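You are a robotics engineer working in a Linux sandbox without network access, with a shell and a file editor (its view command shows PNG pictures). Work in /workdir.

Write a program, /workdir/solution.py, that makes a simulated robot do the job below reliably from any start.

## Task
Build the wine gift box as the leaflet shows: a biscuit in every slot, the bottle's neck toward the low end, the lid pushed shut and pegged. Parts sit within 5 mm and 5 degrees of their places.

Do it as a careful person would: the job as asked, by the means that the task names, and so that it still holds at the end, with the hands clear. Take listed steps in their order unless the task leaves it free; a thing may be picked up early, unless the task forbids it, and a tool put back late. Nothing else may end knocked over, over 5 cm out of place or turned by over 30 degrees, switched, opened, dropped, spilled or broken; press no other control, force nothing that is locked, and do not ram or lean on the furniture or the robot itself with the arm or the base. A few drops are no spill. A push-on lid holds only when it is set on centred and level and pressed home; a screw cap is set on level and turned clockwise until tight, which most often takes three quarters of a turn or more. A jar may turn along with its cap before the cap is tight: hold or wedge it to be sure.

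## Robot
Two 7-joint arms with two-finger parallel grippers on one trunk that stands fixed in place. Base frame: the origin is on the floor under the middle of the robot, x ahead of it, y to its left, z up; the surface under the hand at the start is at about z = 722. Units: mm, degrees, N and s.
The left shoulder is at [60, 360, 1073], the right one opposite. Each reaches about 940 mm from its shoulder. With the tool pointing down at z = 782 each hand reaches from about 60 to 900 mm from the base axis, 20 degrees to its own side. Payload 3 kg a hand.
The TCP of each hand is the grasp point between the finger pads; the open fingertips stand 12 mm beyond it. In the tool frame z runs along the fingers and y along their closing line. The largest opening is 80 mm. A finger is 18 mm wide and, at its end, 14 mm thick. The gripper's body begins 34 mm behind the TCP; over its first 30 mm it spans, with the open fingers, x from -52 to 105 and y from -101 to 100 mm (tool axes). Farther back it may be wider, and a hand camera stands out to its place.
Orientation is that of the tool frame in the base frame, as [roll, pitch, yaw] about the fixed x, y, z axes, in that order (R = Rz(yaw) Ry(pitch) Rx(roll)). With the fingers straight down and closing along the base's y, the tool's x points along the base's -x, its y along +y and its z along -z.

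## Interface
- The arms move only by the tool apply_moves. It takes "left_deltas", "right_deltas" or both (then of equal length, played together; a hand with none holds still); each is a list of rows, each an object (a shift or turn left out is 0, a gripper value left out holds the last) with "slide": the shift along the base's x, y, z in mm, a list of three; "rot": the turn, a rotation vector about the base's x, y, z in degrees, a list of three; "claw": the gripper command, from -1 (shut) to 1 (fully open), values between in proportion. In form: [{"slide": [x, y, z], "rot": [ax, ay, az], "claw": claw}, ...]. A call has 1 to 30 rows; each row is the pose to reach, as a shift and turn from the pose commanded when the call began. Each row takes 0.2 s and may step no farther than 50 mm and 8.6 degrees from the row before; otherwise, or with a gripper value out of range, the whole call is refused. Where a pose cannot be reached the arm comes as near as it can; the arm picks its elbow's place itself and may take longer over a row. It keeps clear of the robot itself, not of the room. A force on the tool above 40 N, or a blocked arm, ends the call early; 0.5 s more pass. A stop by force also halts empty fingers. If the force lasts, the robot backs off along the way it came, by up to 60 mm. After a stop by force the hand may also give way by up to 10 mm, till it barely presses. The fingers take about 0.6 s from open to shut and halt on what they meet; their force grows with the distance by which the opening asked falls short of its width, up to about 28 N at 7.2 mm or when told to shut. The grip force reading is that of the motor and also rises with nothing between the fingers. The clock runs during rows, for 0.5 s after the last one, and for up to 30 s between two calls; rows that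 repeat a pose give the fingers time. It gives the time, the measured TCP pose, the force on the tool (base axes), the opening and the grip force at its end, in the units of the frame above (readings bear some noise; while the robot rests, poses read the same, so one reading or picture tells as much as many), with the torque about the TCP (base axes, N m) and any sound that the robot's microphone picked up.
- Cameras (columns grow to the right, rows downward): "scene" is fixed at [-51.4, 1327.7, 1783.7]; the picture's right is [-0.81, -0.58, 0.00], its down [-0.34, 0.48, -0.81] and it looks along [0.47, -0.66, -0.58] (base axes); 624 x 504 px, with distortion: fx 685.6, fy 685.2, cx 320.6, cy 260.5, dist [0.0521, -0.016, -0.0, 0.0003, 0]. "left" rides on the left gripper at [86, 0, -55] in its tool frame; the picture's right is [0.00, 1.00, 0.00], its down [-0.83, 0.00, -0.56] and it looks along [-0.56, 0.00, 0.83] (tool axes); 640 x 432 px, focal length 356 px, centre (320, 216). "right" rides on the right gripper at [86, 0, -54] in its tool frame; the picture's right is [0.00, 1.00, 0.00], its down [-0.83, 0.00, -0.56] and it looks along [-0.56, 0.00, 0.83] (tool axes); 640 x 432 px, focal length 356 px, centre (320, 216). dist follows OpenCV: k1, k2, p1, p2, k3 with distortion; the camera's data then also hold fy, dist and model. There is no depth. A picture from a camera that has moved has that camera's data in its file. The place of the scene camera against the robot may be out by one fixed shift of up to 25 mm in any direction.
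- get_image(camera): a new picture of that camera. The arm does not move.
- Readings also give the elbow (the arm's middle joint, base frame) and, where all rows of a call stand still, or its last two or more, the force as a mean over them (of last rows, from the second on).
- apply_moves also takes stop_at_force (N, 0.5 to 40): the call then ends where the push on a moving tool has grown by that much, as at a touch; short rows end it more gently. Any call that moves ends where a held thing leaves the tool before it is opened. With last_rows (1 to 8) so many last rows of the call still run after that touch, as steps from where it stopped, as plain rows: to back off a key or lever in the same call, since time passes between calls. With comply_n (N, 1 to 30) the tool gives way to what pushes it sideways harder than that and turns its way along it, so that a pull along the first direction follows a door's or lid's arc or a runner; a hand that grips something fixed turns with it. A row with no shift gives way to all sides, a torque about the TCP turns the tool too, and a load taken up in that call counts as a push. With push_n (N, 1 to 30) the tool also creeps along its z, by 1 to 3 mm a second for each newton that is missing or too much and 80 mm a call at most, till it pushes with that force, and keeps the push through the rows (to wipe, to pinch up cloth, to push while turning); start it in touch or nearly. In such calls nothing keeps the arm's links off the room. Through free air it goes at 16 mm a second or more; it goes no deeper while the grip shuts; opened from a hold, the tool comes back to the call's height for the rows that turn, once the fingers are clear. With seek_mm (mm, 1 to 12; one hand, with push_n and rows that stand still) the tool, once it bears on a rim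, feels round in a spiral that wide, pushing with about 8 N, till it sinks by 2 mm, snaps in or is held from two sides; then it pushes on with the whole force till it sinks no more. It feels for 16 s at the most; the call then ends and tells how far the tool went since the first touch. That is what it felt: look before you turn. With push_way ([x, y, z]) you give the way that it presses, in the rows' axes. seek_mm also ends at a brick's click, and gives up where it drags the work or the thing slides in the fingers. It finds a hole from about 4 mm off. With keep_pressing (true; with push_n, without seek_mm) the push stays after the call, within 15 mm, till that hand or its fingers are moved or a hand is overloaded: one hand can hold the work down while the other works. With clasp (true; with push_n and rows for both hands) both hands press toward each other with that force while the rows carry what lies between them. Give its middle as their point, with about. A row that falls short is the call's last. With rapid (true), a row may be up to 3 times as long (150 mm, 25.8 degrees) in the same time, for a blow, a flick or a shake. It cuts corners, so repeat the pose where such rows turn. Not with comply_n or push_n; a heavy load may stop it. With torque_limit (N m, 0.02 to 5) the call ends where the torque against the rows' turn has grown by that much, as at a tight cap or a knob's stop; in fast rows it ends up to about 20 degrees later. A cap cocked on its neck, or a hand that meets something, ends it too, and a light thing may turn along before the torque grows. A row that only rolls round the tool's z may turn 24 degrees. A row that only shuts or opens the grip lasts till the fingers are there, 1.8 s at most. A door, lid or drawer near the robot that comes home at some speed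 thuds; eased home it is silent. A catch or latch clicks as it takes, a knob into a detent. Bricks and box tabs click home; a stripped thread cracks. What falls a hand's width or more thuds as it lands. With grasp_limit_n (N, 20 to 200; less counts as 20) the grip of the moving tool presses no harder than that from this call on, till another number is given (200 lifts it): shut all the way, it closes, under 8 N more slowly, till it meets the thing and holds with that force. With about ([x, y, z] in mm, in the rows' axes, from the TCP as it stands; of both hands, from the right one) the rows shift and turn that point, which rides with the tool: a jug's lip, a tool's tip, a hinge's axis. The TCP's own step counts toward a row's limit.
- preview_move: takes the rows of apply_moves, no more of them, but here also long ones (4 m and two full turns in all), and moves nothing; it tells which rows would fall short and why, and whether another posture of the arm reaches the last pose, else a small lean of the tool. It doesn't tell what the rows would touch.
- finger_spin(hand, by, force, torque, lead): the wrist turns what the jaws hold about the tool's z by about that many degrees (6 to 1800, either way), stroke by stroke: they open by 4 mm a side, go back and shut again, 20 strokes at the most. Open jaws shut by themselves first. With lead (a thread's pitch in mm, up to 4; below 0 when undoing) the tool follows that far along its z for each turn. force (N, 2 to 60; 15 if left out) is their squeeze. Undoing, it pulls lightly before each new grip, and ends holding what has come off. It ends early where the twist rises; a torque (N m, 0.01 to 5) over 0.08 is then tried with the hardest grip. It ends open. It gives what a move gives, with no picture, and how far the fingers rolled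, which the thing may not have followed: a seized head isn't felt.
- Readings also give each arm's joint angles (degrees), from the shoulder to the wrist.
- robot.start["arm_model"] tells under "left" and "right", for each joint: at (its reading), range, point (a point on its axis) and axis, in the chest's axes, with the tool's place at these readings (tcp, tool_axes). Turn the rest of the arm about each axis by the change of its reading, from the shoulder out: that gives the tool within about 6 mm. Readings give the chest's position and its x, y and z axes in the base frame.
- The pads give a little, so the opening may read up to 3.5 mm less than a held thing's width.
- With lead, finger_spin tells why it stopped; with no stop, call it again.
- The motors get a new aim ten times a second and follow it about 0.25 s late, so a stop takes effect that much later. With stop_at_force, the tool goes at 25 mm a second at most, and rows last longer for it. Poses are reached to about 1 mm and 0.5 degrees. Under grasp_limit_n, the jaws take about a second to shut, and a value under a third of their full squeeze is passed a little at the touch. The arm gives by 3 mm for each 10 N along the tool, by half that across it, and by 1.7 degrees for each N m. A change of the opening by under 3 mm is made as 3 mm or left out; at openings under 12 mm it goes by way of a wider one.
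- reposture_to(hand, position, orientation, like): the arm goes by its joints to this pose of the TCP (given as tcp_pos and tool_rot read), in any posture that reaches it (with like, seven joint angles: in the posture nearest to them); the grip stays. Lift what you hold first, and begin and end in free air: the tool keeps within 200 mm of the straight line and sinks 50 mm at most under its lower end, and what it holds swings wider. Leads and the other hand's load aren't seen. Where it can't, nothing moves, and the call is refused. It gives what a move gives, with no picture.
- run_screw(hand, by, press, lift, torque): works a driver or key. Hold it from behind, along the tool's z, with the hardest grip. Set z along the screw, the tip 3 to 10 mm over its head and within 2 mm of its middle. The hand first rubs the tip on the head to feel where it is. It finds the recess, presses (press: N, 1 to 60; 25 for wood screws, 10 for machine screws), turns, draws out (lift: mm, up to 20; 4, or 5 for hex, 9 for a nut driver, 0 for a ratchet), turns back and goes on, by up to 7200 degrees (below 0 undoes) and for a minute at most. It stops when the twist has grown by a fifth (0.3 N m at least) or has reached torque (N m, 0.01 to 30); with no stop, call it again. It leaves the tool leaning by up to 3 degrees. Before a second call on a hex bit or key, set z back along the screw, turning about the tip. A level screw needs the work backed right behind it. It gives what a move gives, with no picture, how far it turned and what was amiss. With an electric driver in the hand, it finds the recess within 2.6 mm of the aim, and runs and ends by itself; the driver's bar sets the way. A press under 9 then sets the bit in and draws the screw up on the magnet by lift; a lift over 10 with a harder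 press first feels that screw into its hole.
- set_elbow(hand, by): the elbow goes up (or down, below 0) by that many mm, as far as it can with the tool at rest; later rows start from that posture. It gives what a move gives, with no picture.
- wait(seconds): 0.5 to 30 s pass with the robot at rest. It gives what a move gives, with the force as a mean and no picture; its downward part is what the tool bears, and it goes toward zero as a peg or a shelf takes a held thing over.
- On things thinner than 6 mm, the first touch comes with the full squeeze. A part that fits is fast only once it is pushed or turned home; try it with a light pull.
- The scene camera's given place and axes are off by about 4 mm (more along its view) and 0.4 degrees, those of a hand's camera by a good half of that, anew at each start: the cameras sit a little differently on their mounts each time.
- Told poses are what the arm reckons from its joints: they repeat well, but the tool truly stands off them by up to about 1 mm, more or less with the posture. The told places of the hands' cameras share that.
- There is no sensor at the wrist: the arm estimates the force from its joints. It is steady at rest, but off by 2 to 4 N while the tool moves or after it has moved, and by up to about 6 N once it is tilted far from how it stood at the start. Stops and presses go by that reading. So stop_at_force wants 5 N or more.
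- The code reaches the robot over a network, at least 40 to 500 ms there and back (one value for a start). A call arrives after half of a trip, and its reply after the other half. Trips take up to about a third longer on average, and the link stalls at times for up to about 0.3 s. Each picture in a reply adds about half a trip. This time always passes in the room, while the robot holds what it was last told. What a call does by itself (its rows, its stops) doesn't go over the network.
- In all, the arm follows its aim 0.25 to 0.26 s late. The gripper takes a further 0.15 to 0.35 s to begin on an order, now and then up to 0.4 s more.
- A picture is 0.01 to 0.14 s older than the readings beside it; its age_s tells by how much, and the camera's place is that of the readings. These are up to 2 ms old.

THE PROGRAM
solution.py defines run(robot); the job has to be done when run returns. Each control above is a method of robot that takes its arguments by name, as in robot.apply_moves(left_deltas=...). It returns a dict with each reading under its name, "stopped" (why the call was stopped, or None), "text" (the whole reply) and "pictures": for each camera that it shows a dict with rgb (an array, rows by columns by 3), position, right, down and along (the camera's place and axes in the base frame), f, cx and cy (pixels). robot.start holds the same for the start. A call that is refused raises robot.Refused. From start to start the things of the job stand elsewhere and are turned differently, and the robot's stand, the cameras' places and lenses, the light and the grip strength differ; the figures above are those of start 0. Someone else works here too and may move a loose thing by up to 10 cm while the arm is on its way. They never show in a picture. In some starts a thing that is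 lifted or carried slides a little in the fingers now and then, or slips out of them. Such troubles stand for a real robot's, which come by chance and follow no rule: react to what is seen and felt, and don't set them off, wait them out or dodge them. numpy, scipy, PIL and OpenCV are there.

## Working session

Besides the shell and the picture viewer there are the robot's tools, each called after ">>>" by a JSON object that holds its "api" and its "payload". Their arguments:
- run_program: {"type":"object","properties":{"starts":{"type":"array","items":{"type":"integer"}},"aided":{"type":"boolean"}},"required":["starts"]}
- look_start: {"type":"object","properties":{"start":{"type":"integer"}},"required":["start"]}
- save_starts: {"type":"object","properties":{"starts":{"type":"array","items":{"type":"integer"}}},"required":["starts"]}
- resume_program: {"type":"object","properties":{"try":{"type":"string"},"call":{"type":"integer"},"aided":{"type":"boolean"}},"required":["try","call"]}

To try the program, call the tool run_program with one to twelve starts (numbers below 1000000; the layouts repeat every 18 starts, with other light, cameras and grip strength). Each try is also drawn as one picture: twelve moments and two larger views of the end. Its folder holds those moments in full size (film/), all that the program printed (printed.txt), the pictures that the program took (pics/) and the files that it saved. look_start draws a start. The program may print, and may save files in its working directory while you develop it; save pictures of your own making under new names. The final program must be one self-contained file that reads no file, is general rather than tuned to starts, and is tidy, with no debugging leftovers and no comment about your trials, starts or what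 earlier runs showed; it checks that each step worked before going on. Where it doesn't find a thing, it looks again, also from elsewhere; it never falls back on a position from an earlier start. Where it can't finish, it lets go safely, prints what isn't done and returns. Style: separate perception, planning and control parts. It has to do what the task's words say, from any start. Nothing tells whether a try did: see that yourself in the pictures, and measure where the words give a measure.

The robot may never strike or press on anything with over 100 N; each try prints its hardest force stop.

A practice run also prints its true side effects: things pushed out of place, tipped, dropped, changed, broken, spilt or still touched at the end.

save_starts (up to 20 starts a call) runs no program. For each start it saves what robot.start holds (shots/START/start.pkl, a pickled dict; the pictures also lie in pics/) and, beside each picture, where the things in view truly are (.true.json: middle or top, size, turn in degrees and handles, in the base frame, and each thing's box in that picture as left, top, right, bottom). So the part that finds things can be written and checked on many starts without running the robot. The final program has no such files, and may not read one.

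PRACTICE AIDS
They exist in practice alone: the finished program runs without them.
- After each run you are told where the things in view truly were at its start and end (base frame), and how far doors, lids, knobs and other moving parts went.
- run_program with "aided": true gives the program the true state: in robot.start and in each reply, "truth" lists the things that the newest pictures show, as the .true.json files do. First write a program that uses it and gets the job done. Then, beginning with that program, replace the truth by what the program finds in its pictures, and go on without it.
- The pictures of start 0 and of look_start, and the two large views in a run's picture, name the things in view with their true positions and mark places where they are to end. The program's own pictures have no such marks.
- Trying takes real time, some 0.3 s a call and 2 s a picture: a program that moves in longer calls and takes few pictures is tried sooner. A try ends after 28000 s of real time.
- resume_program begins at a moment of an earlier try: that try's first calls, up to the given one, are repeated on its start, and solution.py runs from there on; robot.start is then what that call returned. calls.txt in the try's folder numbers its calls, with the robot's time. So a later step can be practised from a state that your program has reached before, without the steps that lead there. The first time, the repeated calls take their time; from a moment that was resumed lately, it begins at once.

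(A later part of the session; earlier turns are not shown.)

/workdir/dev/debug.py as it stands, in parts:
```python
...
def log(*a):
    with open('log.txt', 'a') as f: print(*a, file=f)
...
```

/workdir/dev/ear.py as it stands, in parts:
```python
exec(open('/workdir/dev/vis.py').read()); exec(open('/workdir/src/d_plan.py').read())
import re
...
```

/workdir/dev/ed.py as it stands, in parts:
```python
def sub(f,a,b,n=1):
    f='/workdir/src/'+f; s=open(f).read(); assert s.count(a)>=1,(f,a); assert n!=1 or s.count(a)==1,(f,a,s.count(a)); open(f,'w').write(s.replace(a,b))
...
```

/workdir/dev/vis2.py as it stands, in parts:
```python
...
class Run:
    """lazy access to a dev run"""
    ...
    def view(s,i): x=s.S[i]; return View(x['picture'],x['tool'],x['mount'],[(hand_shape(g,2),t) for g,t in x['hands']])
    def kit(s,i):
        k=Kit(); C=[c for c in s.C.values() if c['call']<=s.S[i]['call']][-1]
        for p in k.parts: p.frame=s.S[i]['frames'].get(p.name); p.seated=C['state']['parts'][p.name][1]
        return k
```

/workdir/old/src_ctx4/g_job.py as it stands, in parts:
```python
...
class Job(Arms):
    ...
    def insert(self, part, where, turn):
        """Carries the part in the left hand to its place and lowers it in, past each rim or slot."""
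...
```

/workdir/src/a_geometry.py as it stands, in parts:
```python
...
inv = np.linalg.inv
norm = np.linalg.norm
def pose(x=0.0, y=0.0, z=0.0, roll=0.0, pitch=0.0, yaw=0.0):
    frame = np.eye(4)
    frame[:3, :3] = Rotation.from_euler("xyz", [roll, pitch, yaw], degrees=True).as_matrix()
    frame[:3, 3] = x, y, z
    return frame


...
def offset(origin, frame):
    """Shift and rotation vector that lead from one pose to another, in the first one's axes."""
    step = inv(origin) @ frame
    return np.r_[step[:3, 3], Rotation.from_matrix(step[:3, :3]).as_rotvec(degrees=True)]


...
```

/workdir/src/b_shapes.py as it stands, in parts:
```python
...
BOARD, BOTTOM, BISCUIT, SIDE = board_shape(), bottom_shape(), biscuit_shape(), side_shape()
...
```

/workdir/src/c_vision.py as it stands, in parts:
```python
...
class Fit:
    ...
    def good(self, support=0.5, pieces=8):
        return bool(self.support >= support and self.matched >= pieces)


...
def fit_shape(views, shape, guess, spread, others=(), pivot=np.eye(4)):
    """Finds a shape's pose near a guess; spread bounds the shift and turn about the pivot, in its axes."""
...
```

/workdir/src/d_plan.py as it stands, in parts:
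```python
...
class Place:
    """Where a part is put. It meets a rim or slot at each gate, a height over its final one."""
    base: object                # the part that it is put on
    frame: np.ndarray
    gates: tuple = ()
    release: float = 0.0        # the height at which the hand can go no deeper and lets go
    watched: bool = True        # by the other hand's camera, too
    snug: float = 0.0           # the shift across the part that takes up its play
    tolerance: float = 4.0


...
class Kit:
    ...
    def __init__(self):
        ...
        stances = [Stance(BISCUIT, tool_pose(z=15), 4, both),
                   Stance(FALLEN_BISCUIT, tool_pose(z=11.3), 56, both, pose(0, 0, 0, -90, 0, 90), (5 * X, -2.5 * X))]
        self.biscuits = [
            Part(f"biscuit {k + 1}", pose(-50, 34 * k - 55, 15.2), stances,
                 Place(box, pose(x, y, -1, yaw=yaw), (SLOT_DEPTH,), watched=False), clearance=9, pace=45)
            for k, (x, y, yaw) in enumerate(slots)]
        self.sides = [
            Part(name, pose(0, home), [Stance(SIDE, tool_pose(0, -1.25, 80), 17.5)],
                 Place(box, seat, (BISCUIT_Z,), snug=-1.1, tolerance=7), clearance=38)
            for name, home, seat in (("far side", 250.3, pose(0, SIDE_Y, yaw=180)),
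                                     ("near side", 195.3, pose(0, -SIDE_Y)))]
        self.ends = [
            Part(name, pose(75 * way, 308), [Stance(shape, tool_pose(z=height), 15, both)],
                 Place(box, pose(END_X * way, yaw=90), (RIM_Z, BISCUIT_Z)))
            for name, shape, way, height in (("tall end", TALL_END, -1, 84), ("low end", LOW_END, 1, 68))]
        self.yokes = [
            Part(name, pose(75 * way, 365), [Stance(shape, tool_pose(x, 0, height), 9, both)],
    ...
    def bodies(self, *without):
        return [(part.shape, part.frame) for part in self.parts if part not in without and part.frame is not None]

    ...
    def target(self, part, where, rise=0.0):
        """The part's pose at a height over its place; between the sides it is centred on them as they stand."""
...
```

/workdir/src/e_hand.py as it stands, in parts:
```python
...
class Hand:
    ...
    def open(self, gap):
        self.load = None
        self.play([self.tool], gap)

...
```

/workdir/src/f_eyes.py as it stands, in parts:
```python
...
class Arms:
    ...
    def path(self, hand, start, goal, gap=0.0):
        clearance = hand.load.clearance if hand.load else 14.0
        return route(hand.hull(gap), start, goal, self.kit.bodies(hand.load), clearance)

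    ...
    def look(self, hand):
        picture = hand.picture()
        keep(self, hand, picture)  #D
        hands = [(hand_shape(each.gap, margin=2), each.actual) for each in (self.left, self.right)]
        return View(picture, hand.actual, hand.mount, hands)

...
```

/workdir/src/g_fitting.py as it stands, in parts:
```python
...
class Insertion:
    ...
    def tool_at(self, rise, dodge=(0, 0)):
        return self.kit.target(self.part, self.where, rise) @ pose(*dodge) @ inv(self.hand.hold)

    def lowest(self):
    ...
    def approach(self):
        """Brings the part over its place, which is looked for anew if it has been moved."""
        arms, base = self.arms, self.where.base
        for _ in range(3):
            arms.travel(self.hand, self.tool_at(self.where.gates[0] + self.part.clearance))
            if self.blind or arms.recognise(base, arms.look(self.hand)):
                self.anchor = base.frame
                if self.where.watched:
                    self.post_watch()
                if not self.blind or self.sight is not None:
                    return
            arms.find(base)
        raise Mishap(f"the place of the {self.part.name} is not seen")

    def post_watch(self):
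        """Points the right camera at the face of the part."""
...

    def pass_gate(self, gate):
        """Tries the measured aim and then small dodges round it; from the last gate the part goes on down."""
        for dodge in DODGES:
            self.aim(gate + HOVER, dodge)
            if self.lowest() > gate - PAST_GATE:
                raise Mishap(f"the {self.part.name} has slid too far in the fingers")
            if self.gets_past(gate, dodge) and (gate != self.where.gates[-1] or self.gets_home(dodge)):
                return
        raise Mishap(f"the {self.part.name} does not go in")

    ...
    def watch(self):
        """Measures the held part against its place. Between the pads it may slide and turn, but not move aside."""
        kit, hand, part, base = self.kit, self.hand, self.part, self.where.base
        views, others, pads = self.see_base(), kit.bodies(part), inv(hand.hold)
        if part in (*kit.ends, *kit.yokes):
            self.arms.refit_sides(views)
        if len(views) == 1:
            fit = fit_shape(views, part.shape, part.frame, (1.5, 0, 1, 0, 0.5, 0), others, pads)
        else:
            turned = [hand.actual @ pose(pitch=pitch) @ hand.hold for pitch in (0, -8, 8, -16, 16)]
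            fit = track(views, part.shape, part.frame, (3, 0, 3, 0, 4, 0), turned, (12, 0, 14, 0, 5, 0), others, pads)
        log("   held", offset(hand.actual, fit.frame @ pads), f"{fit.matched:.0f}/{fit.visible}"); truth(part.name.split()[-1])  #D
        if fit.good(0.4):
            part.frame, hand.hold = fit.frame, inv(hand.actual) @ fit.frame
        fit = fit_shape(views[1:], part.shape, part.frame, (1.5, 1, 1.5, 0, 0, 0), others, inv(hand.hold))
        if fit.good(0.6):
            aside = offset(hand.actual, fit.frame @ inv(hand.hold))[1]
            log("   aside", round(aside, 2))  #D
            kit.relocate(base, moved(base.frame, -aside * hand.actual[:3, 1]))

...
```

View /tmp/m.png

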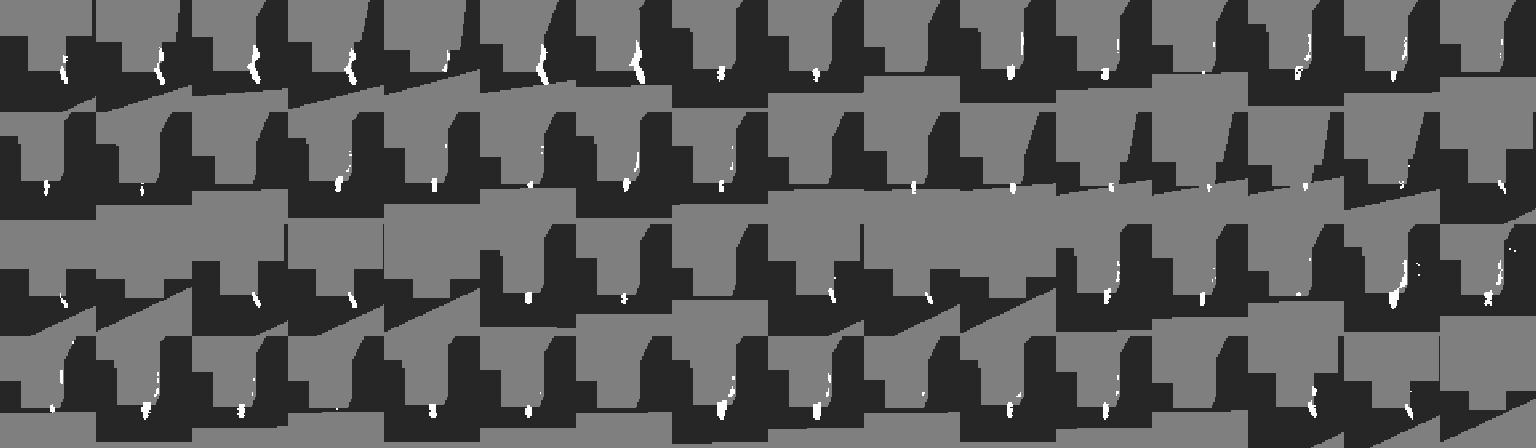

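```bash
cd /workdir && python3 - <<'E'
import glob,re,numpy as np
for f in sorted(glob.glob('runs/0[23]*/log.txt')):
    if f[5:8] in ('026','028','029','027'): continue
    part=None; first=False
    for l in open(f):
        if l.startswith('grip'): part=' '.join(l.split('[')[0].split()[1:]); first=True
        if 'held' in l and first and '[' in l:
            first=False
            v=np.array(re.findall(r'-?\d+\.?\d*',l.split('[')[1].split(']')[0]),float)
            if len(v)==6 and (np.abs(v[:3]).max()>2.2 or abs(v[4])>2.5): print(f[5:17],part,v[[0,2,4]],l.split()[-1])
E
```

```text
020_start4/l near side [-2.29 -2.78 -0.85] 63/106
020_start6/l far side [ 2.72 -1.57  0.02] 94/120
020_start8/l bottle [0.59 3.13 2.2 ] 46/58
021_start2/l bottle [-0.51  2.99  3.37] 30/58
021_start4/l bottle [ 2.99 -2.05  0.51] 39/53
021_start8/l bottle [-2.11  2.77  2.99] 35/58
023_start18/ near side [-2.45 -0.92  0.17] 55/108
023_start18/ peg [ 8.04 -3.68 -7.77] 14/21
023_start19/ neck yoke [-0.82  0.6   4.55] 60/71
023_start19/ bottle [1.09 5.69 3.04] 38/61
023_start20/ bottle [ 3.39 -1.16  1.44] 36/53
023_start21/ near side [-3.    0.28  0.04] 61/107
023_start23/ far side [ 2.37 -0.99 -0.29] 100/120
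025_start27/ body yoke [-0.91  0.3   3.19] 47/51
025_start28/ near side [-3.36 -0.84 -0.18] 82/108
025_start35/ bottle [1.22 2.93 2.07] 29/58
030_start62/ body yoke [ 0.45 -0.28  4.2 ] 46/54
030_start62/ bottle [2.26 0.49 0.99] 40/58
031_start71/ near side [-2.31 -1.24 -0.51] 66/109
031_start73/ neck yoke [-1.26  0.89  2.83] 59/70
031_start76/ near side [-2.6  -0.59  0.13] 57/106
031_start77/ near side [-5.41  1.52  1.41] 63/109
031_start78/ bottle [0.76 3.22 2.78] 45/60
037_start107 tall end [0.13 9.2  0.44] 63/86
```

```bash
cd /workdir && cat > /tmp/yaw1.py <<'E'
exec(open('/workdir/dev/vis2.py').read())
import os,re
for run in sorted(os.path.basename(p) for p in glob.glob('/workdir/runs/03[17]_*')):
    R=Run(run); S=R.S; out=[]
    for name in ('far side','near side'):
        row=[]
        for i,s in enumerate(S):
            f=s['frames'].get(name)
            if s['hand']!='left' or f is None or not 14<s['gap']<19: continue
            hold=inv(s['tool'])@f
            if abs(hold[2,3]-80)>15 or norm(hold[:2,3])>20 or f[2,3]<755: continue
            k=R.kit(i); p=[x for x in k.sides if x.name==name][0]
            fit=fit_shape([R.view(i)],SIDE,f,(0,1,0,0,0,0.8),k.bodies(p),inv(hold))
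            o=offset(s['tool'],fit.frame@inv(hold)); row.append('%5.2f(%4.1f,%.0f%%)'%(o[5],o[1],100*fit.support))
            if len(row)==3: break
        out.append(' '.join(row))
    print(run[4:],' | '.join(out)); del R,S
E
python3 /tmp/yaw1.py
```

```text
start71 -0.17( 0.3,68%) -0.18( 0.3,68%) -0.20( 0.2,85%) | -0.19( 0.2,68%) -0.21( 0.2,68%) -0.27( 0.4,68%)
start72 -0.10( 0.4,79%) -0.12( 0.4,79%) -0.05( 0.4,58%) | -0.11( 0.3,68%) -0.13( 0.4,68%) -0.08( 0.4,68%)
start73  0.05( 0.3,74%)  0.04( 0.3,74%)  0.10( 0.3,68%) |  0.12( 0.3,68%)  0.12( 0.3,68%)  0.09( 0.4,75%)
start74  0.04( 0.3,84%)  0.04( 0.3,84%)  0.09( 0.4,68%) |  0.06( 0.3,63%)  0.06( 0.3,63%)  0.04( 0.5,57%)
start75  0.06( 0.4,78%)  0.05( 0.4,78%)  0.04( 0.4,67%) |  0.00( 0.3,65%) -0.00( 0.4,65%)  0.01( 0.4,72%)
start76 -0.08( 0.3,78%) -0.08( 0.3,83%) -0.11( 0.3,89%) | -0.09( 0.2,57%) -0.09( 0.2,56%) -0.05( 0.3,71%)
start77  0.10( 0.3,78%)  0.11( 0.3,79%)  0.12( 0.5,61%) |  0.14( 0.3,61%)  0.14( 0.3,61%)  0.35( 0.1,67%)
start78 -0.01( 0.3,80%) -0.01( 0.3,85%)  0.02( 0.4,70%) |  0.01( 0.3,73%)  0.01( 0.3,74%)  0.02( 0.3,70%)
start79  | 
start80 -0.13( 0.3,74%) -0.15( 0.3,74%) -0.10( 0.3,61%) | -0.14( 0.3,74%) -0.13( 0.3,74%) -0.15( 0.2,79%)
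start105 -0.35( 0.3,85%) -0.35( 0.3,85%) -0.32( 0.4,60%) | -0.33( 0.3,75%) -0.32( 0.3,75%) -0.33( 0.3,70%)
start107 -0.21( 0.4,67%) -0.22( 0.3,67%) -0.20( 0.4,67%) | -0.21( 0.3,72%) -0.21( 0.3,72%) -0.24( 0.4,62%)
```

```bash
cd /workdir && python3 - <<'E'
import glob,re,numpy as np
for name in ('far_side','near_side'):
    ok=[];bad=[]
    for f in sorted(glob.glob('runs/0[23]*/log.txt')):
        if f[5:8]<'023': continue
        n=0
        for l in open(f):
            w=l.split()
            if len(w)>9 and w[0]=='attempt' and w[1]==name:
                n+=1
                if n<=6: (ok if w[3]=='1' else bad).append((float(w[5]),float(w[9])))
    ok=np.array(ok);bad=np.array(bad)
    e=np.arange(-1.25,1.6,0.25)
    print(name,'edges',e); print(' ok ',np.histogram(ok[:,0],e)[0]); print(' bad',np.histogram(bad[:,0],e)[0]); print(' mean y ok',ok[:,0].mean().round(2),'sd',ok[:,0].std().round(2),'yaw sd',ok[:,1].std().round(2),'bad yaw',bad[:,1])
a=[float(l.split()[1]) for f in glob.glob('runs/03[17]*/log.txt') for l in open(f) if l.startswith('   aside')]
print(np.mean(a),np.std(a))
E
grep -E "^grip (far|near)" runs/037_start105/log.txt | cut -c1-150; grep -A400 "grip far side" runs/037_start105/log.txt | grep -E "aside|attempt|grip" | head -12 | cut -c1-100
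```

```text
far_side edges [-1.25 -1.   -0.75 -0.5  -0.25  0.    0.25  0.5   0.75  1.    1.25  1.5 ]
 ok  [ 0  1  2  7 15 11  9  3  0  0  0]
 bad [0 0 3 0 2 2 0 0 0 0 0]
 mean y ok -0.01 sd 0.32 yaw sd 0.15 bad yaw [-0.15  0.24  0.03  0.11  0.03 -0.02 -0.03]
near_side edges [-1.25 -1.   -0.75 -0.5  -0.25  0.    0.25  0.5   0.75  1.    1.25  1.5 ]
 ok  [ 0  0  2  8 13 12  5  4  2  0  0]
 bad [0 0 0 0 2 2 1 4 2 6 1]
 mean y ok 0.01 sd 0.35 yaw sd 0.12 bad yaw [ 0.18  0.07  0.22  0.02 -0.1   0.04  0.05 -0.05 -0.04  0.21  0.23 -0.11
 -0.06 -0.1   0.19  0.14  0.14  0.09]
0.02175 0.29149195958036306
grip near side [723.31 384.68 814.27  -0.     0.     0.35] [676.57 669.1  802.27  -0.     0.     0.35]
grip far side [722.98 439.68 814.27  -0.     0.     0.35] [832.53 191.23 832.34   0.    -0.    90.83]
grip near side [676.89 669.19 802.27  -0.     0.     0.7 ] [722.22 189.13 832.33  -0.     0.   -89.1 ]
grip far side [722.98 439.68 814.27  -0.     0.     0.35] [832.53 191.23 832.34   0.    -0.    90.83
   aside 0.18
   aside -0.06
   aside 0.12
   attempt far_side 10.5 1 -0.4 0.23 -5.05 0.1 0.17 -0.16 -0.0 -5.9 -5.2 0 0 0
grip near side [676.89 669.19 802.27  -0.     0.     0.7 ] [722.22 189.13 832.33  -0.     0.   -89.1
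   aside -0.4
   aside -0.21
   aside 0.05
   attempt near_side 10.5 1 0.27 -0.62 -4.84 -0.2 0.02 -0.08 0.2 -4.7 -4.4 0 0 0
grip tall end [647.62 498.17 818.27  -0.     0.     0.35] [775.57 325.89 835.98   0.    -0.     1.  
   aside -0.37
```

```bash
cd /workdir && python3 - <<'E'
import sys; sys.path.insert(0,'dev')
from ed import sub
sub('d_plan',"""    tolerance: float = 4.0
""","""    swing: float = 0.0          # how far the part is turned for each mm that it dodges along itself
    tolerance: float = 4.0
""")
sub('d_plan',"snug=-1.1, tolerance=7)","snug=-1.1, swing=0.4, tolerance=7)")
sub('g_fitting',"""        return self.kit.target(self.part, self.where, rise) @ pose(*dodge) @ inv(self.hand.hold)
""","""        dodged = pose(*dodge, yaw=self.where.swing * dodge[0])
        return self.kit.target(self.part, self.where, rise) @ dodged @ inv(self.hand.hold)
""")
sub('g_fitting',"""                    self.post_watch()
                if not self.blind""","""                    self.post_watch()
                if self.part in self.kit.sides:
                    self.sight_along()
                if not self.blind""")
sub('g_fitting',"""    def pass_gate(self, gate):""",'''    def sight_along(self):
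        """Measures how a long part is turned about the tool's axis, which the hand's own camera sees best."""
        hand, part, pads = self.hand, self.part, inv(self.hand.hold)
        view = self.arms.look(hand)
        fit = fit_shape([view], part.shape, part.frame, (0, 1, 0, 0, 0, 0.8), self.kit.bodies(part), pads)
        log("   sighted", offset(hand.actual, fit.frame @ pads), f"{fit.matched:.0f}/{fit.visible}")  #D
        if fit.good():
            hand.hold = pose(yaw=np.clip(offset(hand.actual, fit.frame @ pads)[5], -0.5, 0.5)) @ hand.hold

    def pass_gate(self, gate):''')
sub('g_fitting',"""            turned = [hand.actual @ pose(pitch=pitch) @ hand.hold for pitch in (0, -8, 8, -16, 16)]
""","""            pitches = () if part is kit.peg else (0, -8, 8, -16, 16)
            turned = [hand.actual @ pose(pitch=pitch) @ hand.hold for pitch in pitches]
""")
E
cat dev/ed.py | head -12; diff -r old/src_ctx9a src | grep -c '^[<>]'; cat dev/build.py | head -50
```

```text
def sub(f,a,b,n=1):
    f='/workdir/src/'+f; s=open(f).read(); assert s.count(a)>=1,(f,a); assert n!=1 or s.count(a)==1,(f,a,s.count(a)); open(f,'w').write(s.replace(a,b))
def between(f,a,b,new):
    f='/workdir/src/'+f; s=open(f).read(); assert s.count(a)==1,(f,a,s.count(a)); i=s.index(a); j=s.index(b,i) if b else len(s); open(f,'w').write(s[:i]+new+s[j:])
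0
"""build.py [final] | build.py [resume RUN LABEL] [stop LABEL] [extra FILE]"""
import sys,glob,re,pickle
a=sys.argv[1:]
src=''.join(open(f).read() for f in sorted(glob.glob('/workdir/src/*.py')))
if 'final' in a:
    src=''.join(l for l in src.splitlines(True) if not l.rstrip().endswith('#D')); src=re.sub(r'\bsay\(','print(',src)
else:
    res=None
    if 'resume' in a:
        run,label=a[a.index('resume')+1:][:2]; d=glob.glob(f'/workdir/runs/{run}*')[0]
        res=[c for c in pickle.load(open(d+'/checks.pkl','rb')) if c['label']==label][0]; res['arm_model']=None; print('resume',d.split('/')[-1],'call',res['call'])
    src+='\n'+open('/workdir/dev/debug.py').read()+f"\nRESUME={res!r}\nSTOP={(a[a.index('stop')+1] if 'stop' in a else None)!r}\n"
    src+="_run=run\n"
    if 'extra' in a: src+=open(a[a.index('extra')+1]).read()
    src+="def run(robot): dev_run(robot,_run)\n"
open('/workdir/solution.py','w').write(src); compile(src,'solution.py','exec'); print(len(src.splitlines()),'lines')Traceback (most recent call last):
  File "<stdin>", line 3, in <module>
  File "/workdir/dev/ed.py", line 2, in sub
    f='/workdir/src/'+f; s=open(f).read(); assert s.count(a)>=1,(f,a); assert n!=1 or s.count(a)==1,(f,a,s.count(a)); open(f,'w').write(s.replace(a,b))
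                           ~~~~^^^
FileNotFoundError: [Errno 2] No such file or directory: '/workdir/src/d_plan'
```

```bash
cd /workdir && python3 - <<'E'
import sys; sys.path.insert(0,'dev')
from ed import sub
sub('d_plan.py',"""    tolerance: float = 4.0
""","""    swing: float = 0.0          # how far the part is turned for each mm that it dodges along itself
    tolerance: float = 4.0
""")
sub('d_plan.py',"snug=-1.1, tolerance=7)","snug=-1.1, swing=0.4, tolerance=7)")
G='g_fitting.py'
sub(G,"""        return self.kit.target(self.part, self.where, rise) @ pose(*dodge) @ inv(self.hand.hold)
""","""        dodged = pose(*dodge, yaw=self.where.swing * dodge[0])
        return self.kit.target(self.part, self.where, rise) @ dodged @ inv(self.hand.hold)
""")
sub(G,"""                    self.post_watch()
                if not self.blind""","""                    self.post_watch()
                if self.part in self.kit.sides:
                    self.sight_along()
                if not self.blind""")
sub(G,"""    def pass_gate(self, gate):""",'''    def sight_along(self):
        """Measures how a long part is turned about the tool's axis, which the hand's own camera sees best."""
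        hand, part, pads = self.hand, self.part, inv(self.hand.hold)
        view = self.arms.look(hand)
        fit = fit_shape([view], part.shape, part.frame, (0, 1, 0, 0, 0, 0.8), self.kit.bodies(part), pads)
        log("   sighted", offset(hand.actual, fit.frame @ pads), f"{fit.matched:.0f}/{fit.visible}")  #D
        if fit.good():
            hand.hold = pose(yaw=np.clip(offset(hand.actual, fit.frame @ pads)[5], -0.5, 0.5)) @ hand.hold

    def pass_gate(self, gate):''')
sub(G,"""            turned = [hand.actual @ pose(pitch=pitch) @ hand.hold for pitch in (0, -8, 8, -16, 16)]
""","""            pitches = () if part is kit.peg else (0, -8, 8, -16, 16)
            turned = [hand.actual @ pose(pitch=pitch) @ hand.hold for pitch in pitches]
""")
E
grep -n "checkpoint\|== biscuit_6" runs/037_start105/log.txt | head -2; python3 dev/build.py resume 037_start105 biscuit_6 stop near_side
```

```text
295:== biscuit_6 at call 183 t=296.2 real 397
resume 037_start105 call 183
2040 lines
```

```bash
cd /workdir && python3 dev/build.py
```

```text
2040 lines
```

>>> {"api": "run_program", "payload": {"starts": [105,81,82,83,84,85,86,87,88,89,90,91], "aided": true}}

```text
start 105: the program ran to its end; ended at 951 s after 536 calls; force stops 0; side effects: none; picture: runs/038_start105/film.png
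truly, at the start (base frame, mm): beech biscuit middle [675.0, 305.0, 749.0], turned 0.0 degrees; beech biscuit middle [675.0, 271.0, 749.0], turned 0.0 degrees; beech biscuit middle [675.0, 237.0, 749.0], turned 0.0 degrees; beech biscuit middle [675.0, 203.0, 749.0], turned 0.0 degrees; beech biscuit middle [675.0, 169.0, 749.0], turned 0.0 degrees; beech biscuit middle [675.0, 135.0, 749.0], turned 0.0 degrees; trimmed box side middle [725.0, 384.0, 779.0], turned 0.0 degrees; trimmed box side middle [725.0, 439.0, 779.0], turned 0.0 degrees; tall box end middle [650.0, 498.0, 779.0], turned 0.0 degrees; low box end middle [800.0, 498.0, 771.0], turned 0.0 degrees; walnut body yoke middle [650.0, 555.0, 754.0], turned 0.0 degrees; walnut neck yoke middle [800.0, 555.0, 761.0], turned 0.0 degrees; small wine bottle middle [725.0, -25.0, 769.0], turned 0.0 degrees; thin pine lid middle [725.0, -145.0, 759.0], turned 0.0 degrees; red lid peg middle [619.0, 262.0, 750.0], turned 11.0 degrees; gift box parts board middle [725.0, 190.0, 743.0], turned -90.0 degrees
truly, at the end (base frame, mm): trimmed box side middle [724.0, 188.0, 797.0], turned -89.0 degrees; trimmed box side middle [834.0, 190.0, 797.0], turned 91.0 degrees; tall box end middle [778.0, 324.0, 797.0], turned 1.0 degrees; low box end middle [781.0, 53.0, 789.0], turned 1.0 degrees; thin pine lid middle [779.0, 181.0, 838.0], turned -90.0 degrees; red lid peg middle [781.0, 53.0, 834.0], turned 12.0 degrees; gift box parts board middle [725.0, 190.0, 743.0], turned -90.0 degrees
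The box is built.
real 1414 calls 536 pictures 156

start 81: the program ran to its end; ended at 1012 s after 514 calls; force stops 0; side effects: none; picture: runs/038_start81/film.png
truly, at the start (base frame, mm): beech biscuit middle [675.0, 305.0, 749.0], turned 0.0 degrees; beech biscuit middle [675.0, 271.0, 749.0], turned 0.0 degrees; beech biscuit middle [675.0, 237.0, 749.0], turned 0.0 degrees; beech biscuit middle [675.0, 203.0, 749.0], turned 0.0 degrees; beech biscuit middle [675.0, 169.0, 749.0], turned 0.0 degrees; beech biscuit middle [675.0, 135.0, 749.0], turned 0.0 degrees; trimmed box side middle [725.0, 384.0, 779.0], turned 0.0 degrees; trimmed box side middle [725.0, 439.0, 779.0], turned 0.0 degrees; tall box end middle [650.0, 498.0, 779.0], turned 0.0 degrees; low box end middle [800.0, 498.0, 771.0], turned 0.0 degrees; walnut body yoke middle [650.0, 555.0, 754.0], turned 0.0 degrees; walnut neck yoke middle [800.0, 555.0, 761.0], turned 0.0 degrees; small wine bottle middle [725.0, -25.0, 769.0], turned 0.0 degrees; thin pine lid middle [725.0, -145.0, 759.0], turned 0.0 degrees; red lid peg middle [625.0, 122.0, 750.0], turned 6.0 degrees; gift box parts board middle [725.0, 190.0, 743.0], turned -90.0 degrees
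truly, at the end (base frame, mm): trimmed box side middle [725.0, 190.0, 797.0], turned -90.0 degrees; trimmed box side middle [835.0, 189.0, 797.0], turned 90.0 degrees; tall box end middle [781.0, 325.0, 797.0], turned 0.0 degrees; low box end middle [780.0, 54.0, 789.0], turned 0.0 degrees; thin pine lid middle [780.0, 182.0, 838.0], turned -90.0 degrees; red lid peg middle [780.0, 53.0, 834.0], turned 6.0 degrees; gift box parts board middle [725.0, 190.0, 743.0], turned -90.0 degrees
The box is built.
real 1367 calls 514 pictures 153

start 82: the program ran to its end; ended at 975 s after 514 calls; force stops 0; side effects: none; picture: runs/038_start82/film.png
truly, at the start (base frame, mm): beech biscuit middle [675.0, 305.0, 749.0], turned 0.0 degrees; beech biscuit middle [675.0, 271.0, 749.0], turned 0.0 degrees; beech biscuit middle [675.0, 237.0, 749.0], turned 0.0 degrees; beech biscuit middle [675.0, 203.0, 749.0], turned 0.0 degrees; beech biscuit middle [675.0, 169.0, 749.0], turned 0.0 degrees; beech biscuit middle [675.0, 135.0, 749.0], turned 0.0 degrees; trimmed box side middle [725.0, 384.0, 779.0], turned 0.0 degrees; trimmed box side middle [725.0, 439.0, 779.0], turned 0.0 degrees; tall box end middle [650.0, 498.0, 779.0], turned 0.0 degrees; low box end middle [800.0, 498.0, 771.0], turned 0.0 degrees; walnut body yoke middle [650.0, 555.0, 754.0], turned 0.0 degrees; walnut neck yoke middle [800.0, 555.0, 761.0], turned 0.0 degrees; small wine bottle middle [725.0, -25.0, 769.0], turned 0.0 degrees; thin pine lid middle [725.0, -145.0, 759.0], turned 0.0 degrees; red lid peg middle [575.0, 131.0, 750.0], turned -133.0 degrees
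truly, at the end (base frame, mm): trimmed box side middle [724.0, 191.0, 797.0], turned -90.0 degrees; trimmed box side middle [835.0, 189.0, 797.0], turned 90.0 degrees; tall box end middle [780.0, 326.0, 797.0], turned 0.0 degrees; low box end middle [779.0, 55.0, 789.0], turned 0.0 degrees; thin pine lid middle [779.0, 183.0, 838.0], turned -90.0 degrees; red lid peg middle [778.0, 55.0, 834.0], turned -133.0 degrees; gift box parts board middle [725.0, 190.0, 743.0], turned -90.0 degrees
The box is built.
real 1350 calls 514 pictures 152

start 83: the program ran to its end; ended at 971 s after 538 calls; force stops 0; side effects: none; picture: runs/038_start83/film.png
truly, at the start (base frame, mm): beech biscuit middle [675.0, 305.0, 749.0], turned 0.0 degrees; beech biscuit middle [675.0, 271.0, 749.0], turned 0.0 degrees; beech biscuit middle [675.0, 237.0, 749.0], turned 0.0 degrees; beech biscuit middle [675.0, 203.0, 749.0], turned 0.0 degrees; beech biscuit middle [675.0, 169.0, 749.0], turned 0.0 degrees; beech biscuit middle [675.0, 135.0, 749.0], turned 0.0 degrees; trimmed box side middle [725.0, 384.0, 779.0], turned 0.0 degrees; trimmed box side middle [725.0, 439.0, 779.0], turned 0.0 degrees; tall box end middle [650.0, 498.0, 779.0], turned 0.0 degrees; low box end middle [800.0, 498.0, 771.0], turned 0.0 degrees; walnut body yoke middle [650.0, 555.0, 754.0], turned 0.0 degrees; walnut neck yoke middle [800.0, 555.0, 761.0], turned 0.0 degrees; small wine bottle middle [725.0, -25.0, 769.0], turned 0.0 degrees; thin pine lid middle [725.0, -145.0, 759.0], turned 0.0 degrees; red lid peg middle [571.0, 189.0, 750.0], turned 152.0 degrees; gift box parts board middle [725.0, 190.0, 743.0], turned -90.0 degrees
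truly, at the end (base frame, mm): trimmed box side middle [724.0, 190.0, 797.0], turned -90.0 degrees; trimmed box side middle [835.0, 190.0, 797.0], turned 90.0 degrees; tall box end middle [780.0, 325.0, 797.0], turned 1.0 degrees; low box end middle [780.0, 54.0, 789.0], turned 0.0 degrees; thin pine lid middle [780.0, 182.0, 838.0], turned -90.0 degrees; red lid peg middle [780.0, 54.0, 834.0], turned 152.0 degrees; gift box parts board middle [725.0, 190.0, 743.0], turned -90.0 degrees
Trying again: the biscuit 6 slipped out of the fingers.
The box is built.
real 1405 calls 538 pictures 159

start 84: the program ran to its end; ended at 938 s after 517 calls; force stops 0; side effects: none; picture: runs/038_start84/film.png
truly, at the start (base frame, mm): beech biscuit middle [675.0, 305.0, 749.0], turned 0.0 degrees; beech biscuit middle [675.0, 271.0, 749.0], turned 0.0 degrees; beech biscuit middle [675.0, 237.0, 749.0], turned 0.0 degrees; beech biscuit middle [675.0, 203.0, 749.0], turned 0.0 degrees; beech biscuit middle [675.0, 169.0, 749.0], turned 0.0 degrees; beech biscuit middle [675.0, 135.0, 749.0], turned 0.0 degrees; trimmed box side middle [725.0, 384.0, 779.0], turned 0.0 degrees; trimmed box side middle [725.0, 439.0, 779.0], turned 0.0 degrees; tall box end middle [650.0, 498.0, 779.0], turned 0.0 degrees; low box end middle [800.0, 498.0, 771.0], turned 0.0 degrees; walnut body yoke middle [650.0, 555.0, 754.0], turned 0.0 degrees; walnut neck yoke middle [800.0, 555.0, 761.0], turned 0.0 degrees; small wine bottle middle [725.0, -25.0, 769.0], turned 0.0 degrees; thin pine lid middle [725.0, -145.0, 759.0], turned 0.0 degrees; red lid peg middle [595.0, 289.0, 750.0], turned -47.0 degrees; gift box parts board middle [725.0, 190.0,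 743.0], turned -90.0 degrees
truly, at the end (base frame, mm): trimmed box side middle [724.0, 190.0, 797.0], turned -90.0 degrees; trimmed box side middle [834.0, 190.0, 797.0], turned 90.0 degrees; tall box end middle [779.0, 326.0, 797.0], turned 0.0 degrees; low box end middle [779.0, 55.0, 789.0], turned 0.0 degrees; thin pine lid middle [779.0, 182.0, 838.0], turned -90.0 degrees; red lid peg middle [779.0, 55.0, 834.0], turned -47.0 degrees; gift box parts board middle [725.0, 190.0, 743.0], turned -90.0 degrees
The box is built.
real 1375 calls 517 pictures 152

start 85: the program ran to its end; ended at 921 s after 523 calls; force stops 0; side effects: none; picture: runs/038_start85/film.png
truly, at the start (base frame, mm): beech biscuit middle [675.0, 305.0, 749.0], turned 0.0 degrees; beech biscuit middle [675.0, 271.0, 749.0], turned 0.0 degrees; beech biscuit middle [675.0, 237.0, 749.0], turned 0.0 degrees; beech biscuit middle [675.0, 203.0, 749.0], turned 0.0 degrees; beech biscuit middle [675.0, 169.0, 749.0], turned 0.0 degrees; beech biscuit middle [675.0, 135.0, 749.0], turned 0.0 degrees; trimmed box side middle [725.0, 384.0, 779.0], turned 0.0 degrees; trimmed box side middle [725.0, 439.0, 779.0], turned 0.0 degrees; tall box end middle [650.0, 498.0, 779.0], turned 0.0 degrees; low box end middle [800.0, 498.0, 771.0], turned 0.0 degrees; walnut body yoke middle [650.0, 555.0, 754.0], turned 0.0 degrees; walnut neck yoke middle [800.0, 555.0, 761.0], turned 0.0 degrees; small wine bottle middle [725.0, -25.0, 769.0], turned 0.0 degrees; thin pine lid middle [725.0, -145.0, 759.0], turned 0.0 degrees; red lid peg middle [610.0, 72.0, 750.0], turned -28.0 degrees; gift box parts board middle [725.0, 190.0, 743.0], turned -90.0 degrees
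truly, at the end (base frame, mm): trimmed box side middle [723.0, 189.0, 797.0], turned -90.0 degrees; trimmed box side middle [833.0, 188.0, 797.0], turned 90.0 degrees; tall box end middle [778.0, 326.0, 797.0], turned 0.0 degrees; low box end middle [778.0, 54.0, 789.0], turned 0.0 degrees; thin pine lid middle [778.0, 183.0, 838.0], turned -90.0 degrees; red lid peg middle [778.0, 54.0, 834.0], turned -31.0 degrees; gift box parts board middle [725.0, 190.0, 743.0], turned -90.0 degrees
The box is built.
real 1329 calls 523 pictures 156

start 86: the program ran to its end; ended at 901 s after 551 calls; force stops 0; side effects: none; picture: runs/038_start86/film.png
truly, at the start (base frame, mm): beech biscuit middle [675.0, 305.0, 749.0], turned 0.0 degrees; beech biscuit middle [675.0, 271.0, 749.0], turned 0.0 degrees; beech biscuit middle [675.0, 237.0, 749.0], turned 0.0 degrees; beech biscuit middle [675.0, 203.0, 749.0], turned 0.0 degrees; beech biscuit middle [675.0, 169.0, 749.0], turned 0.0 degrees; beech biscuit middle [675.0, 135.0, 749.0], turned 0.0 degrees; trimmed box side middle [725.0, 384.0, 779.0], turned 0.0 degrees; trimmed box side middle [725.0, 439.0, 779.0], turned 0.0 degrees; tall box end middle [650.0, 498.0, 779.0], turned 0.0 degrees; low box end middle [800.0, 498.0, 771.0], turned 0.0 degrees; walnut body yoke middle [650.0, 555.0, 754.0], turned 0.0 degrees; walnut neck yoke middle [800.0, 555.0, 761.0], turned 0.0 degrees; small wine bottle middle [725.0, -25.0, 769.0], turned 0.0 degrees; thin pine lid middle [725.0, -145.0, 759.0], turned 0.0 degrees; red lid peg middle [596.0, 241.0, 750.0], turned 77.0 degrees; gift box parts board middle [725.0, 190.0, 743.0], turned -90.0 degrees
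truly, at the end (base frame, mm): trimmed box side middle [722.0, 190.0, 797.0], turned -90.0 degrees; trimmed box side middle [833.0, 189.0, 797.0], turned 90.0 degrees; tall box end middle [778.0, 326.0, 797.0], turned 0.0 degrees; low box end middle [778.0, 55.0, 789.0], turned 0.0 degrees; thin pine lid middle [778.0, 184.0, 838.0], turned -90.0 degrees; red lid peg middle [777.0, 56.0, 834.0], turned 77.0 degrees; gift box parts board middle [725.0, 190.0, 743.0], turned -90.0 degrees
Trying again: the body yoke slipped out of the fingers.
Trying again: the neck yoke slipped out of the fingers.
The box is built.
real 1324 calls 551 pictures 158

start 87: the program ran to its end; ended at 1038 s after 543 calls; force stops 0; side effects: none; picture: runs/038_start87/film.png
truly, at the start (base frame, mm): beech biscuit middle [675.0, 305.0, 749.0], turned 0.0 degrees; beech biscuit middle [675.0, 271.0, 749.0], turned 0.0 degrees; beech biscuit middle [675.0, 237.0, 749.0], turned 0.0 degrees; beech biscuit middle [675.0, 203.0, 749.0], turned 0.0 degrees; beech biscuit middle [675.0, 169.0, 749.0], turned 0.0 degrees; beech biscuit middle [675.0, 135.0, 749.0], turned 0.0 degrees; trimmed box side middle [725.0, 384.0, 779.0], turned 0.0 degrees; trimmed box side middle [725.0, 439.0, 779.0], turned 0.0 degrees; tall box end middle [650.0, 498.0, 779.0], turned 0.0 degrees; low box end middle [800.0, 498.0, 771.0], turned 0.0 degrees; walnut body yoke middle [650.0, 555.0, 754.0], turned 0.0 degrees; walnut neck yoke middle [800.0, 555.0, 761.0], turned 0.0 degrees; small wine bottle middle [725.0, -25.0, 769.0], turned 0.0 degrees; thin pine lid middle [725.0, -145.0, 759.0], turned 0.0 degrees; red lid peg middle [619.0, 262.0, 750.0], turned 11.0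 degrees; plywood offcut middle [102.0, 850.0, 749.0], turned 3.0 degrees
truly, at the end (base frame, mm): trimmed box side middle [723.0, 189.0, 797.0], turned -90.0 degrees; trimmed box side middle [833.0, 189.0, 797.0], turned 90.0 degrees; tall box end middle [778.0, 325.0, 797.0], turned 0.0 degrees; low box end middle [779.0, 54.0, 789.0], turned 0.0 degrees; thin pine lid middle [779.0, 182.0, 838.0], turned -90.0 degrees; red lid peg middle [779.0, 54.0, 834.0], turned 11.0 degrees; gift box parts board middle [725.0, 190.0, 743.0], turned -90.0 degrees
The box is built.
real 1453 calls 543 pictures 158

start 88: the program ran to its end; ended at 860 s after 517 calls; force stops 0; side effects: none; picture: runs/038_start88/film.png
truly, at the start (base frame, mm): beech biscuit middle [675.0, 305.0, 749.0], turned 0.0 degrees; beech biscuit middle [675.0, 271.0, 749.0], turned 0.0 degrees; beech biscuit middle [675.0, 237.0, 749.0], turned 0.0 degrees; beech biscuit middle [675.0, 203.0, 749.0], turned 0.0 degrees; beech biscuit middle [675.0, 169.0, 749.0], turned 0.0 degrees; beech biscuit middle [675.0, 135.0, 749.0], turned 0.0 degrees; trimmed box side middle [725.0, 384.0, 779.0], turned 0.0 degrees; trimmed box side middle [725.0, 439.0, 779.0], turned 0.0 degrees; tall box end middle [650.0, 498.0, 779.0], turned 0.0 degrees; low box end middle [800.0, 498.0, 771.0], turned 0.0 degrees; walnut body yoke middle [650.0, 555.0, 754.0], turned 0.0 degrees; walnut neck yoke middle [800.0, 555.0, 761.0], turned 0.0 degrees; small wine bottle middle [725.0, -25.0, 769.0], turned 0.0 degrees; thin pine lid middle [725.0, -145.0, 759.0], turned 0.0 degrees; red lid peg middle [591.0, 281.0, 750.0], turned -87.0 degrees; plywood offcut middle [102.0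, 850.0, 749.0], turned 3.0 degrees
truly, at the end (base frame, mm): trimmed box side middle [724.0, 189.0, 797.0], turned -90.0 degrees; trimmed box side middle [834.0, 190.0, 797.0], turned 90.0 degrees; tall box end middle [778.0, 325.0, 797.0], turned 0.0 degrees; low box end middle [780.0, 54.0, 789.0], turned 0.0 degrees; thin pine lid middle [779.0, 182.0, 838.0], turned -90.0 degrees; red lid peg middle [780.0, 54.0, 834.0], turned -87.0 degrees; gift box parts board middle [725.0, 190.0, 743.0], turned -90.0 degrees
The box is built.
real 1252 calls 517 pictures 152

start 89: the program ran to its end; ended at 844 s after 516 calls; force stops 0; side effects: none; picture: runs/038_start89/film.png
truly, at the start (base frame, mm): beech biscuit middle [675.0, 305.0, 749.0], turned 0.0 degrees; beech biscuit middle [675.0, 271.0, 749.0], turned 0.0 degrees; beech biscuit middle [675.0, 237.0, 749.0], turned 0.0 degrees; beech biscuit middle [675.0, 203.0, 749.0], turned 0.0 degrees; beech biscuit middle [675.0, 169.0, 749.0], turned 0.0 degrees; beech biscuit middle [675.0, 135.0, 749.0], turned 0.0 degrees; trimmed box side middle [725.0, 384.0, 779.0], turned 0.0 degrees; trimmed box side middle [725.0, 439.0, 779.0], turned 0.0 degrees; tall box end middle [650.0, 498.0, 779.0], turned 0.0 degrees; low box end middle [800.0, 498.0, 771.0], turned 0.0 degrees; walnut body yoke middle [650.0, 555.0, 754.0], turned 0.0 degrees; walnut neck yoke middle [800.0, 555.0, 761.0], turned 0.0 degrees; small wine bottle middle [725.0, -25.0, 769.0], turned 0.0 degrees; thin pine lid middle [725.0, -145.0, 759.0], turned 0.0 degrees; red lid peg middle [681.0, 347.0, 750.0], turned 170.0 degrees; gift box parts board middle [725.0, 190.0, 743.0], turned -90.0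 degrees
truly, at the end (base frame, mm): trimmed box side middle [724.0, 190.0, 797.0], turned -90.0 degrees; trimmed box side middle [834.0, 189.0, 797.0], turned 90.0 degrees; tall box end middle [779.0, 325.0, 797.0], turned 0.0 degrees; low box end middle [780.0, 54.0, 789.0], turned 0.0 degrees; thin pine lid middle [779.0, 182.0, 838.0], turned -90.0 degrees; red lid peg middle [780.0, 54.0, 834.0], turned 169.0 degrees; gift box parts board middle [725.0, 190.0, 743.0], turned -90.0 degrees
The box is built.
real 1218 calls 516 pictures 152

start 90: the program ran to its end; ended at 891 s after 527 calls; force stops 0; side effects: none; picture: runs/038_start90/film.png
truly, at the start (base frame, mm): beech biscuit middle [675.0, 305.0, 749.0], turned 0.0 degrees; beech biscuit middle [675.0, 271.0, 749.0], turned 0.0 degrees; beech biscuit middle [675.0, 237.0, 749.0], turned 0.0 degrees; beech biscuit middle [675.0, 203.0, 749.0], turned 0.0 degrees; beech biscuit middle [675.0, 169.0, 749.0], turned 0.0 degrees; beech biscuit middle [675.0, 135.0, 749.0], turned 0.0 degrees; trimmed box side middle [725.0, 384.0, 779.0], turned 0.0 degrees; trimmed box side middle [725.0, 439.0, 779.0], turned 0.0 degrees; tall box end middle [650.0, 498.0, 779.0], turned 0.0 degrees; low box end middle [800.0, 498.0, 771.0], turned 0.0 degrees; walnut body yoke middle [650.0, 555.0, 754.0], turned 0.0 degrees; walnut neck yoke middle [800.0, 555.0, 761.0], turned 0.0 degrees; small wine bottle middle [725.0, -25.0, 769.0], turned 0.0 degrees; thin pine lid middle [725.0, -145.0, 759.0], turned 0.0 degrees; red lid peg middle [673.0, 56.0, 750.0], turned 46.0 degrees; plywood offcut middle [102.0, 850.0, 749.0], turned 3.0 degrees
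truly, at the end (base frame, mm): trimmed box side middle [725.0, 190.0, 797.0], turned -90.0 degrees; trimmed box side middle [835.0, 190.0, 797.0], turned 90.0 degrees; tall box end middle [780.0, 326.0, 797.0], turned 0.0 degrees; low box end middle [780.0, 55.0, 789.0], turned 0.0 degrees; thin pine lid middle [780.0, 182.0, 838.0], turned -90.0 degrees; red lid peg middle [781.0, 55.0, 834.0], turned -14.0 degrees; gift box parts board middle [725.0, 190.0, 743.0], turned -90.0 degrees
The box is built.
real 1249 calls 527 pictures 154

start 91: the program ran to its end; ended at 842 s after 515 calls; force stops 0; side effects: none; picture: runs/038_start91/film.png
truly, at the start (base frame, mm): beech biscuit middle [675.0, 305.0, 749.0], turned 0.0 degrees; beech biscuit middle [675.0, 271.0, 749.0], turned 0.0 degrees; beech biscuit middle [675.0, 237.0, 749.0], turned 0.0 degrees; beech biscuit middle [675.0, 203.0, 749.0], turned 0.0 degrees; beech biscuit middle [675.0, 169.0, 749.0], turned 0.0 degrees; beech biscuit middle [675.0, 135.0, 749.0], turned 0.0 degrees; trimmed box side middle [725.0, 384.0, 779.0], turned 0.0 degrees; trimmed box side middle [725.0, 439.0, 779.0], turned 0.0 degrees; tall box end middle [650.0, 498.0, 779.0], turned 0.0 degrees; low box end middle [800.0, 498.0, 771.0], turned 0.0 degrees; walnut body yoke middle [650.0, 555.0, 754.0], turned 0.0 degrees; walnut neck yoke middle [800.0, 555.0, 761.0], turned 0.0 degrees; small wine bottle middle [725.0, -25.0, 769.0], turned 0.0 degrees; thin pine lid middle [725.0, -145.0, 759.0], turned 0.0 degrees; red lid peg middle [569.0, 295.0, 750.0], turned 144.0 degrees; gift box parts board middle [725.0, 190.0, 743.0], turned -90.0 degrees
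truly, at the end (base frame, mm): trimmed box side middle [724.0, 190.0, 797.0], turned -90.0 degrees; trimmed box side middle [834.0, 190.0, 797.0], turned 90.0 degrees; tall box end middle [779.0, 325.0, 797.0], turned 0.0 degrees; low box end middle [779.0, 54.0, 789.0], turned 0.0 degrees; thin pine lid middle [778.0, 182.0, 838.0], turned -90.0 degrees; red lid peg middle [779.0, 54.0, 834.0], turned 145.0 degrees; gift box parts board middle [725.0, 190.0, 743.0], turned -90.0 degrees
The box is built.
real 1236 calls 515 pictures 152
```

```bash
cd /workdir && cp -r src old/src_ctx10a && python3 - <<'E'
import glob,collections,re
tab=collections.defaultdict(list)
for f in sorted(glob.glob('runs/038_*/log.txt')):
    c=collections.Counter()
    for l in open(f):
        w=l.split()
        if 'attempt' in w and w[w.index('attempt')-1]!='lid':
            i=w.index('attempt'); n=w[i+1]; n='biscuit' if n.startswith('bis') else n
            c[n+'@'+w[i+2]]+=1
        elif 'attempt' in w: c['lid']+=1
    for n,v in c.items(): tab[n].append(v)
for n,v in tab.items(): print(f'{n:18s}',' '.join(map(str,v)))
E
grep -h sighted runs/038_*/log.txt | sed 's/.*\[//; s/\]//' | awk '{printf "%s(%s) ", $6,$7} END{print ""}'; grep -h "attempt [a-z]*_side 10.5 0" runs/038_*/log.txt | cut -c1-110
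```

```text
biscuit@12.5       6 6 6 6 6 6 6 6 6 6 6 6
far_side@10.5      1 1 1 1 1 1 1 1 1 1 1 1
near_side@10.5     1 1 1 1 1 1 1 1 1 1 1 1
tall_end@90.0      1 1 1 1 1 1 1 1 1 1 1 1
tall_end@10.5      1 1 1 1 1 2 1 1 1 1 1 1
low_end@90.0       1 1 1 1 1 1 1 1 1 1 1 1
low_end@10.5       1 1 1 1 1 1 1 1 1 1 1 1
body_yoke@90.0     1 1 1 1 1 1 1 1 1 1 1 1
body_yoke@75.3     1 1 1 2 1 2 1 1 1 1 1 1
neck_yoke@90.0     1 1 1 1 1 1 1 1 1 1 1 1
neck_yoke@75.3     2 1 1 1 1 1 1 2 1 1 1 1
bottle@78          1 1 1 1 1 1 1 1 1 1 1 1
lid                1 1 1 1 1 1 1 1 1 1 1 1
peg@15.0           1 1 1 1 1 1 1 1 1 1 1 1
-0.2(12/19) -0.25(11/19) 0.14(13/19) 0.13(14/19) 0.18(14/19) 0.19(13/19) -0.21(13/19) -0.25(9/18) 0.03(12/19) 0.01(12/19) 0.09(10/18) 0.08(12/18) -0.05(11/17) -0.08(11/18) 0.12(10/19) 0.08(13/19) -0.06(9/18) -0.12(10/18) 0.03(14/20) 0.04(13/20) 0.03(12/19) -0.01(13/19) -0.08(13/19) 0.09(11/19) 
```

```bash
cd /workdir && grep -H "Trying again" runs/0{19,20,21,23,25,31,32,36,37,38}_*/printed.txt | grep -v -E "slipped|no way" | sed 's/runs.//; s/.printed.txt:Trying again//' | sort | uniq -c | cut -c1-130 | head -30
```

```text
      1 020_start17: the biscuit 6 does not go in.
      1 020_start2: the biscuit 4 has slid too far in the fingers.
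      1 020_start6: the near side does not go in.
      1 020_start7: the biscuit 1 does not go in.
      1 020_start7: the left hand was stopped: out of reach.
      4 020_start8: the near side does not go in.
      4 023_start21: the left hand was stopped: out of reach.
      2 023_start21: the peg does not go in.
      2 036_start105: the near side does not go in.
      1 036_start107: the left hand was stopped: out of reach.
```

```bash
cd /workdir && cat > /tmp/mv.py <<'E'
import glob,pickle,numpy as np,os,json
for d in sorted(glob.glob('/workdir/runs/03[178]_*')):
    if not os.path.exists(d+'/shots.pkl'): continue
    S=pickle.load(open(d+'/shots.pkl','rb')); seq={}
    for i,s in enumerate(S):
        for t in s['truth'] or []:
            n=t['name']
            if 'biscuit' in n or 'side' in n: continue
            c=tuple(int(x) for x in t['centre'][:2]); L=seq.setdefault(n,[])
            if not L or np.hypot(*np.subtract(L[-1][1],c))>4: L.append((i,c))
    p=seq['red lid peg']
    odd={n:L[0] for n,L in seq.items() if n!='red lid peg'}
    print(d[-8:],p[:3], hash(tuple(sorted((n,v[1]) for n,v in odd.items() if 'offcut' not in n)))%1000)
    del S
E
python3 /tmp/mv.py | cut -c1-110
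```

```text
_start71 [(0, (681, 347)), (145, (780, 54))] 538
_start72 [(0, (673, 56)), (138, (779, 54))] 437
_start73 [(0, (569, 295)), (138, (778, 54))] 538
_start74 [(0, (883, 151)), (15, (675, 90)), (146, (776, 55))] 538
_start75 [(0, (566, 148)), (138, (777, 54))] 538
_start76 [(0, (561, 213)), (140, (780, 54))] 538
_start77 [(0, (594, 239)), (156, (778, 55))] 538
_start78 [(0, (619, 156)), (138, (779, 53))] 518
_start79 [(0, (560, 193))] 538
_start80 [(0, (567, 125)), (138, (779, 54))] 538
start105 [(0, (619, 262)), (138, (779, 53))] 551
start107 [(0, (681, 347)), (142, (780, 54))] 538
start105 [(0, (619, 262)), (144, (781, 53))] 551
_start81 [(0, (625, 122)), (141, (780, 54))] 538
_start82 [(0, (575, 131)), (140, (778, 55))] 538
_start83 [(0, (571, 189)), (147, (781, 55))] 538
_start84 [(0, (595, 289)), (140, (779, 55))] 538
_start85 [(0, (610, 72)), (144, (779, 54))] 497
_start86 [(0, (596, 241)), (146, (777, 55))] 538
_start87 [(0, (619, 262)), (146, (779, 54))] 551
_start88 [(0, (591, 281)), (140, (780, 54))] 538
_start89 [(0, (681, 347)), (140, (780, 54))] 538
_start90 [(0, (673, 56)), (142, (781, 56))] 437
_start91 [(0, (569, 295)), (140, (779, 55))] 538
```

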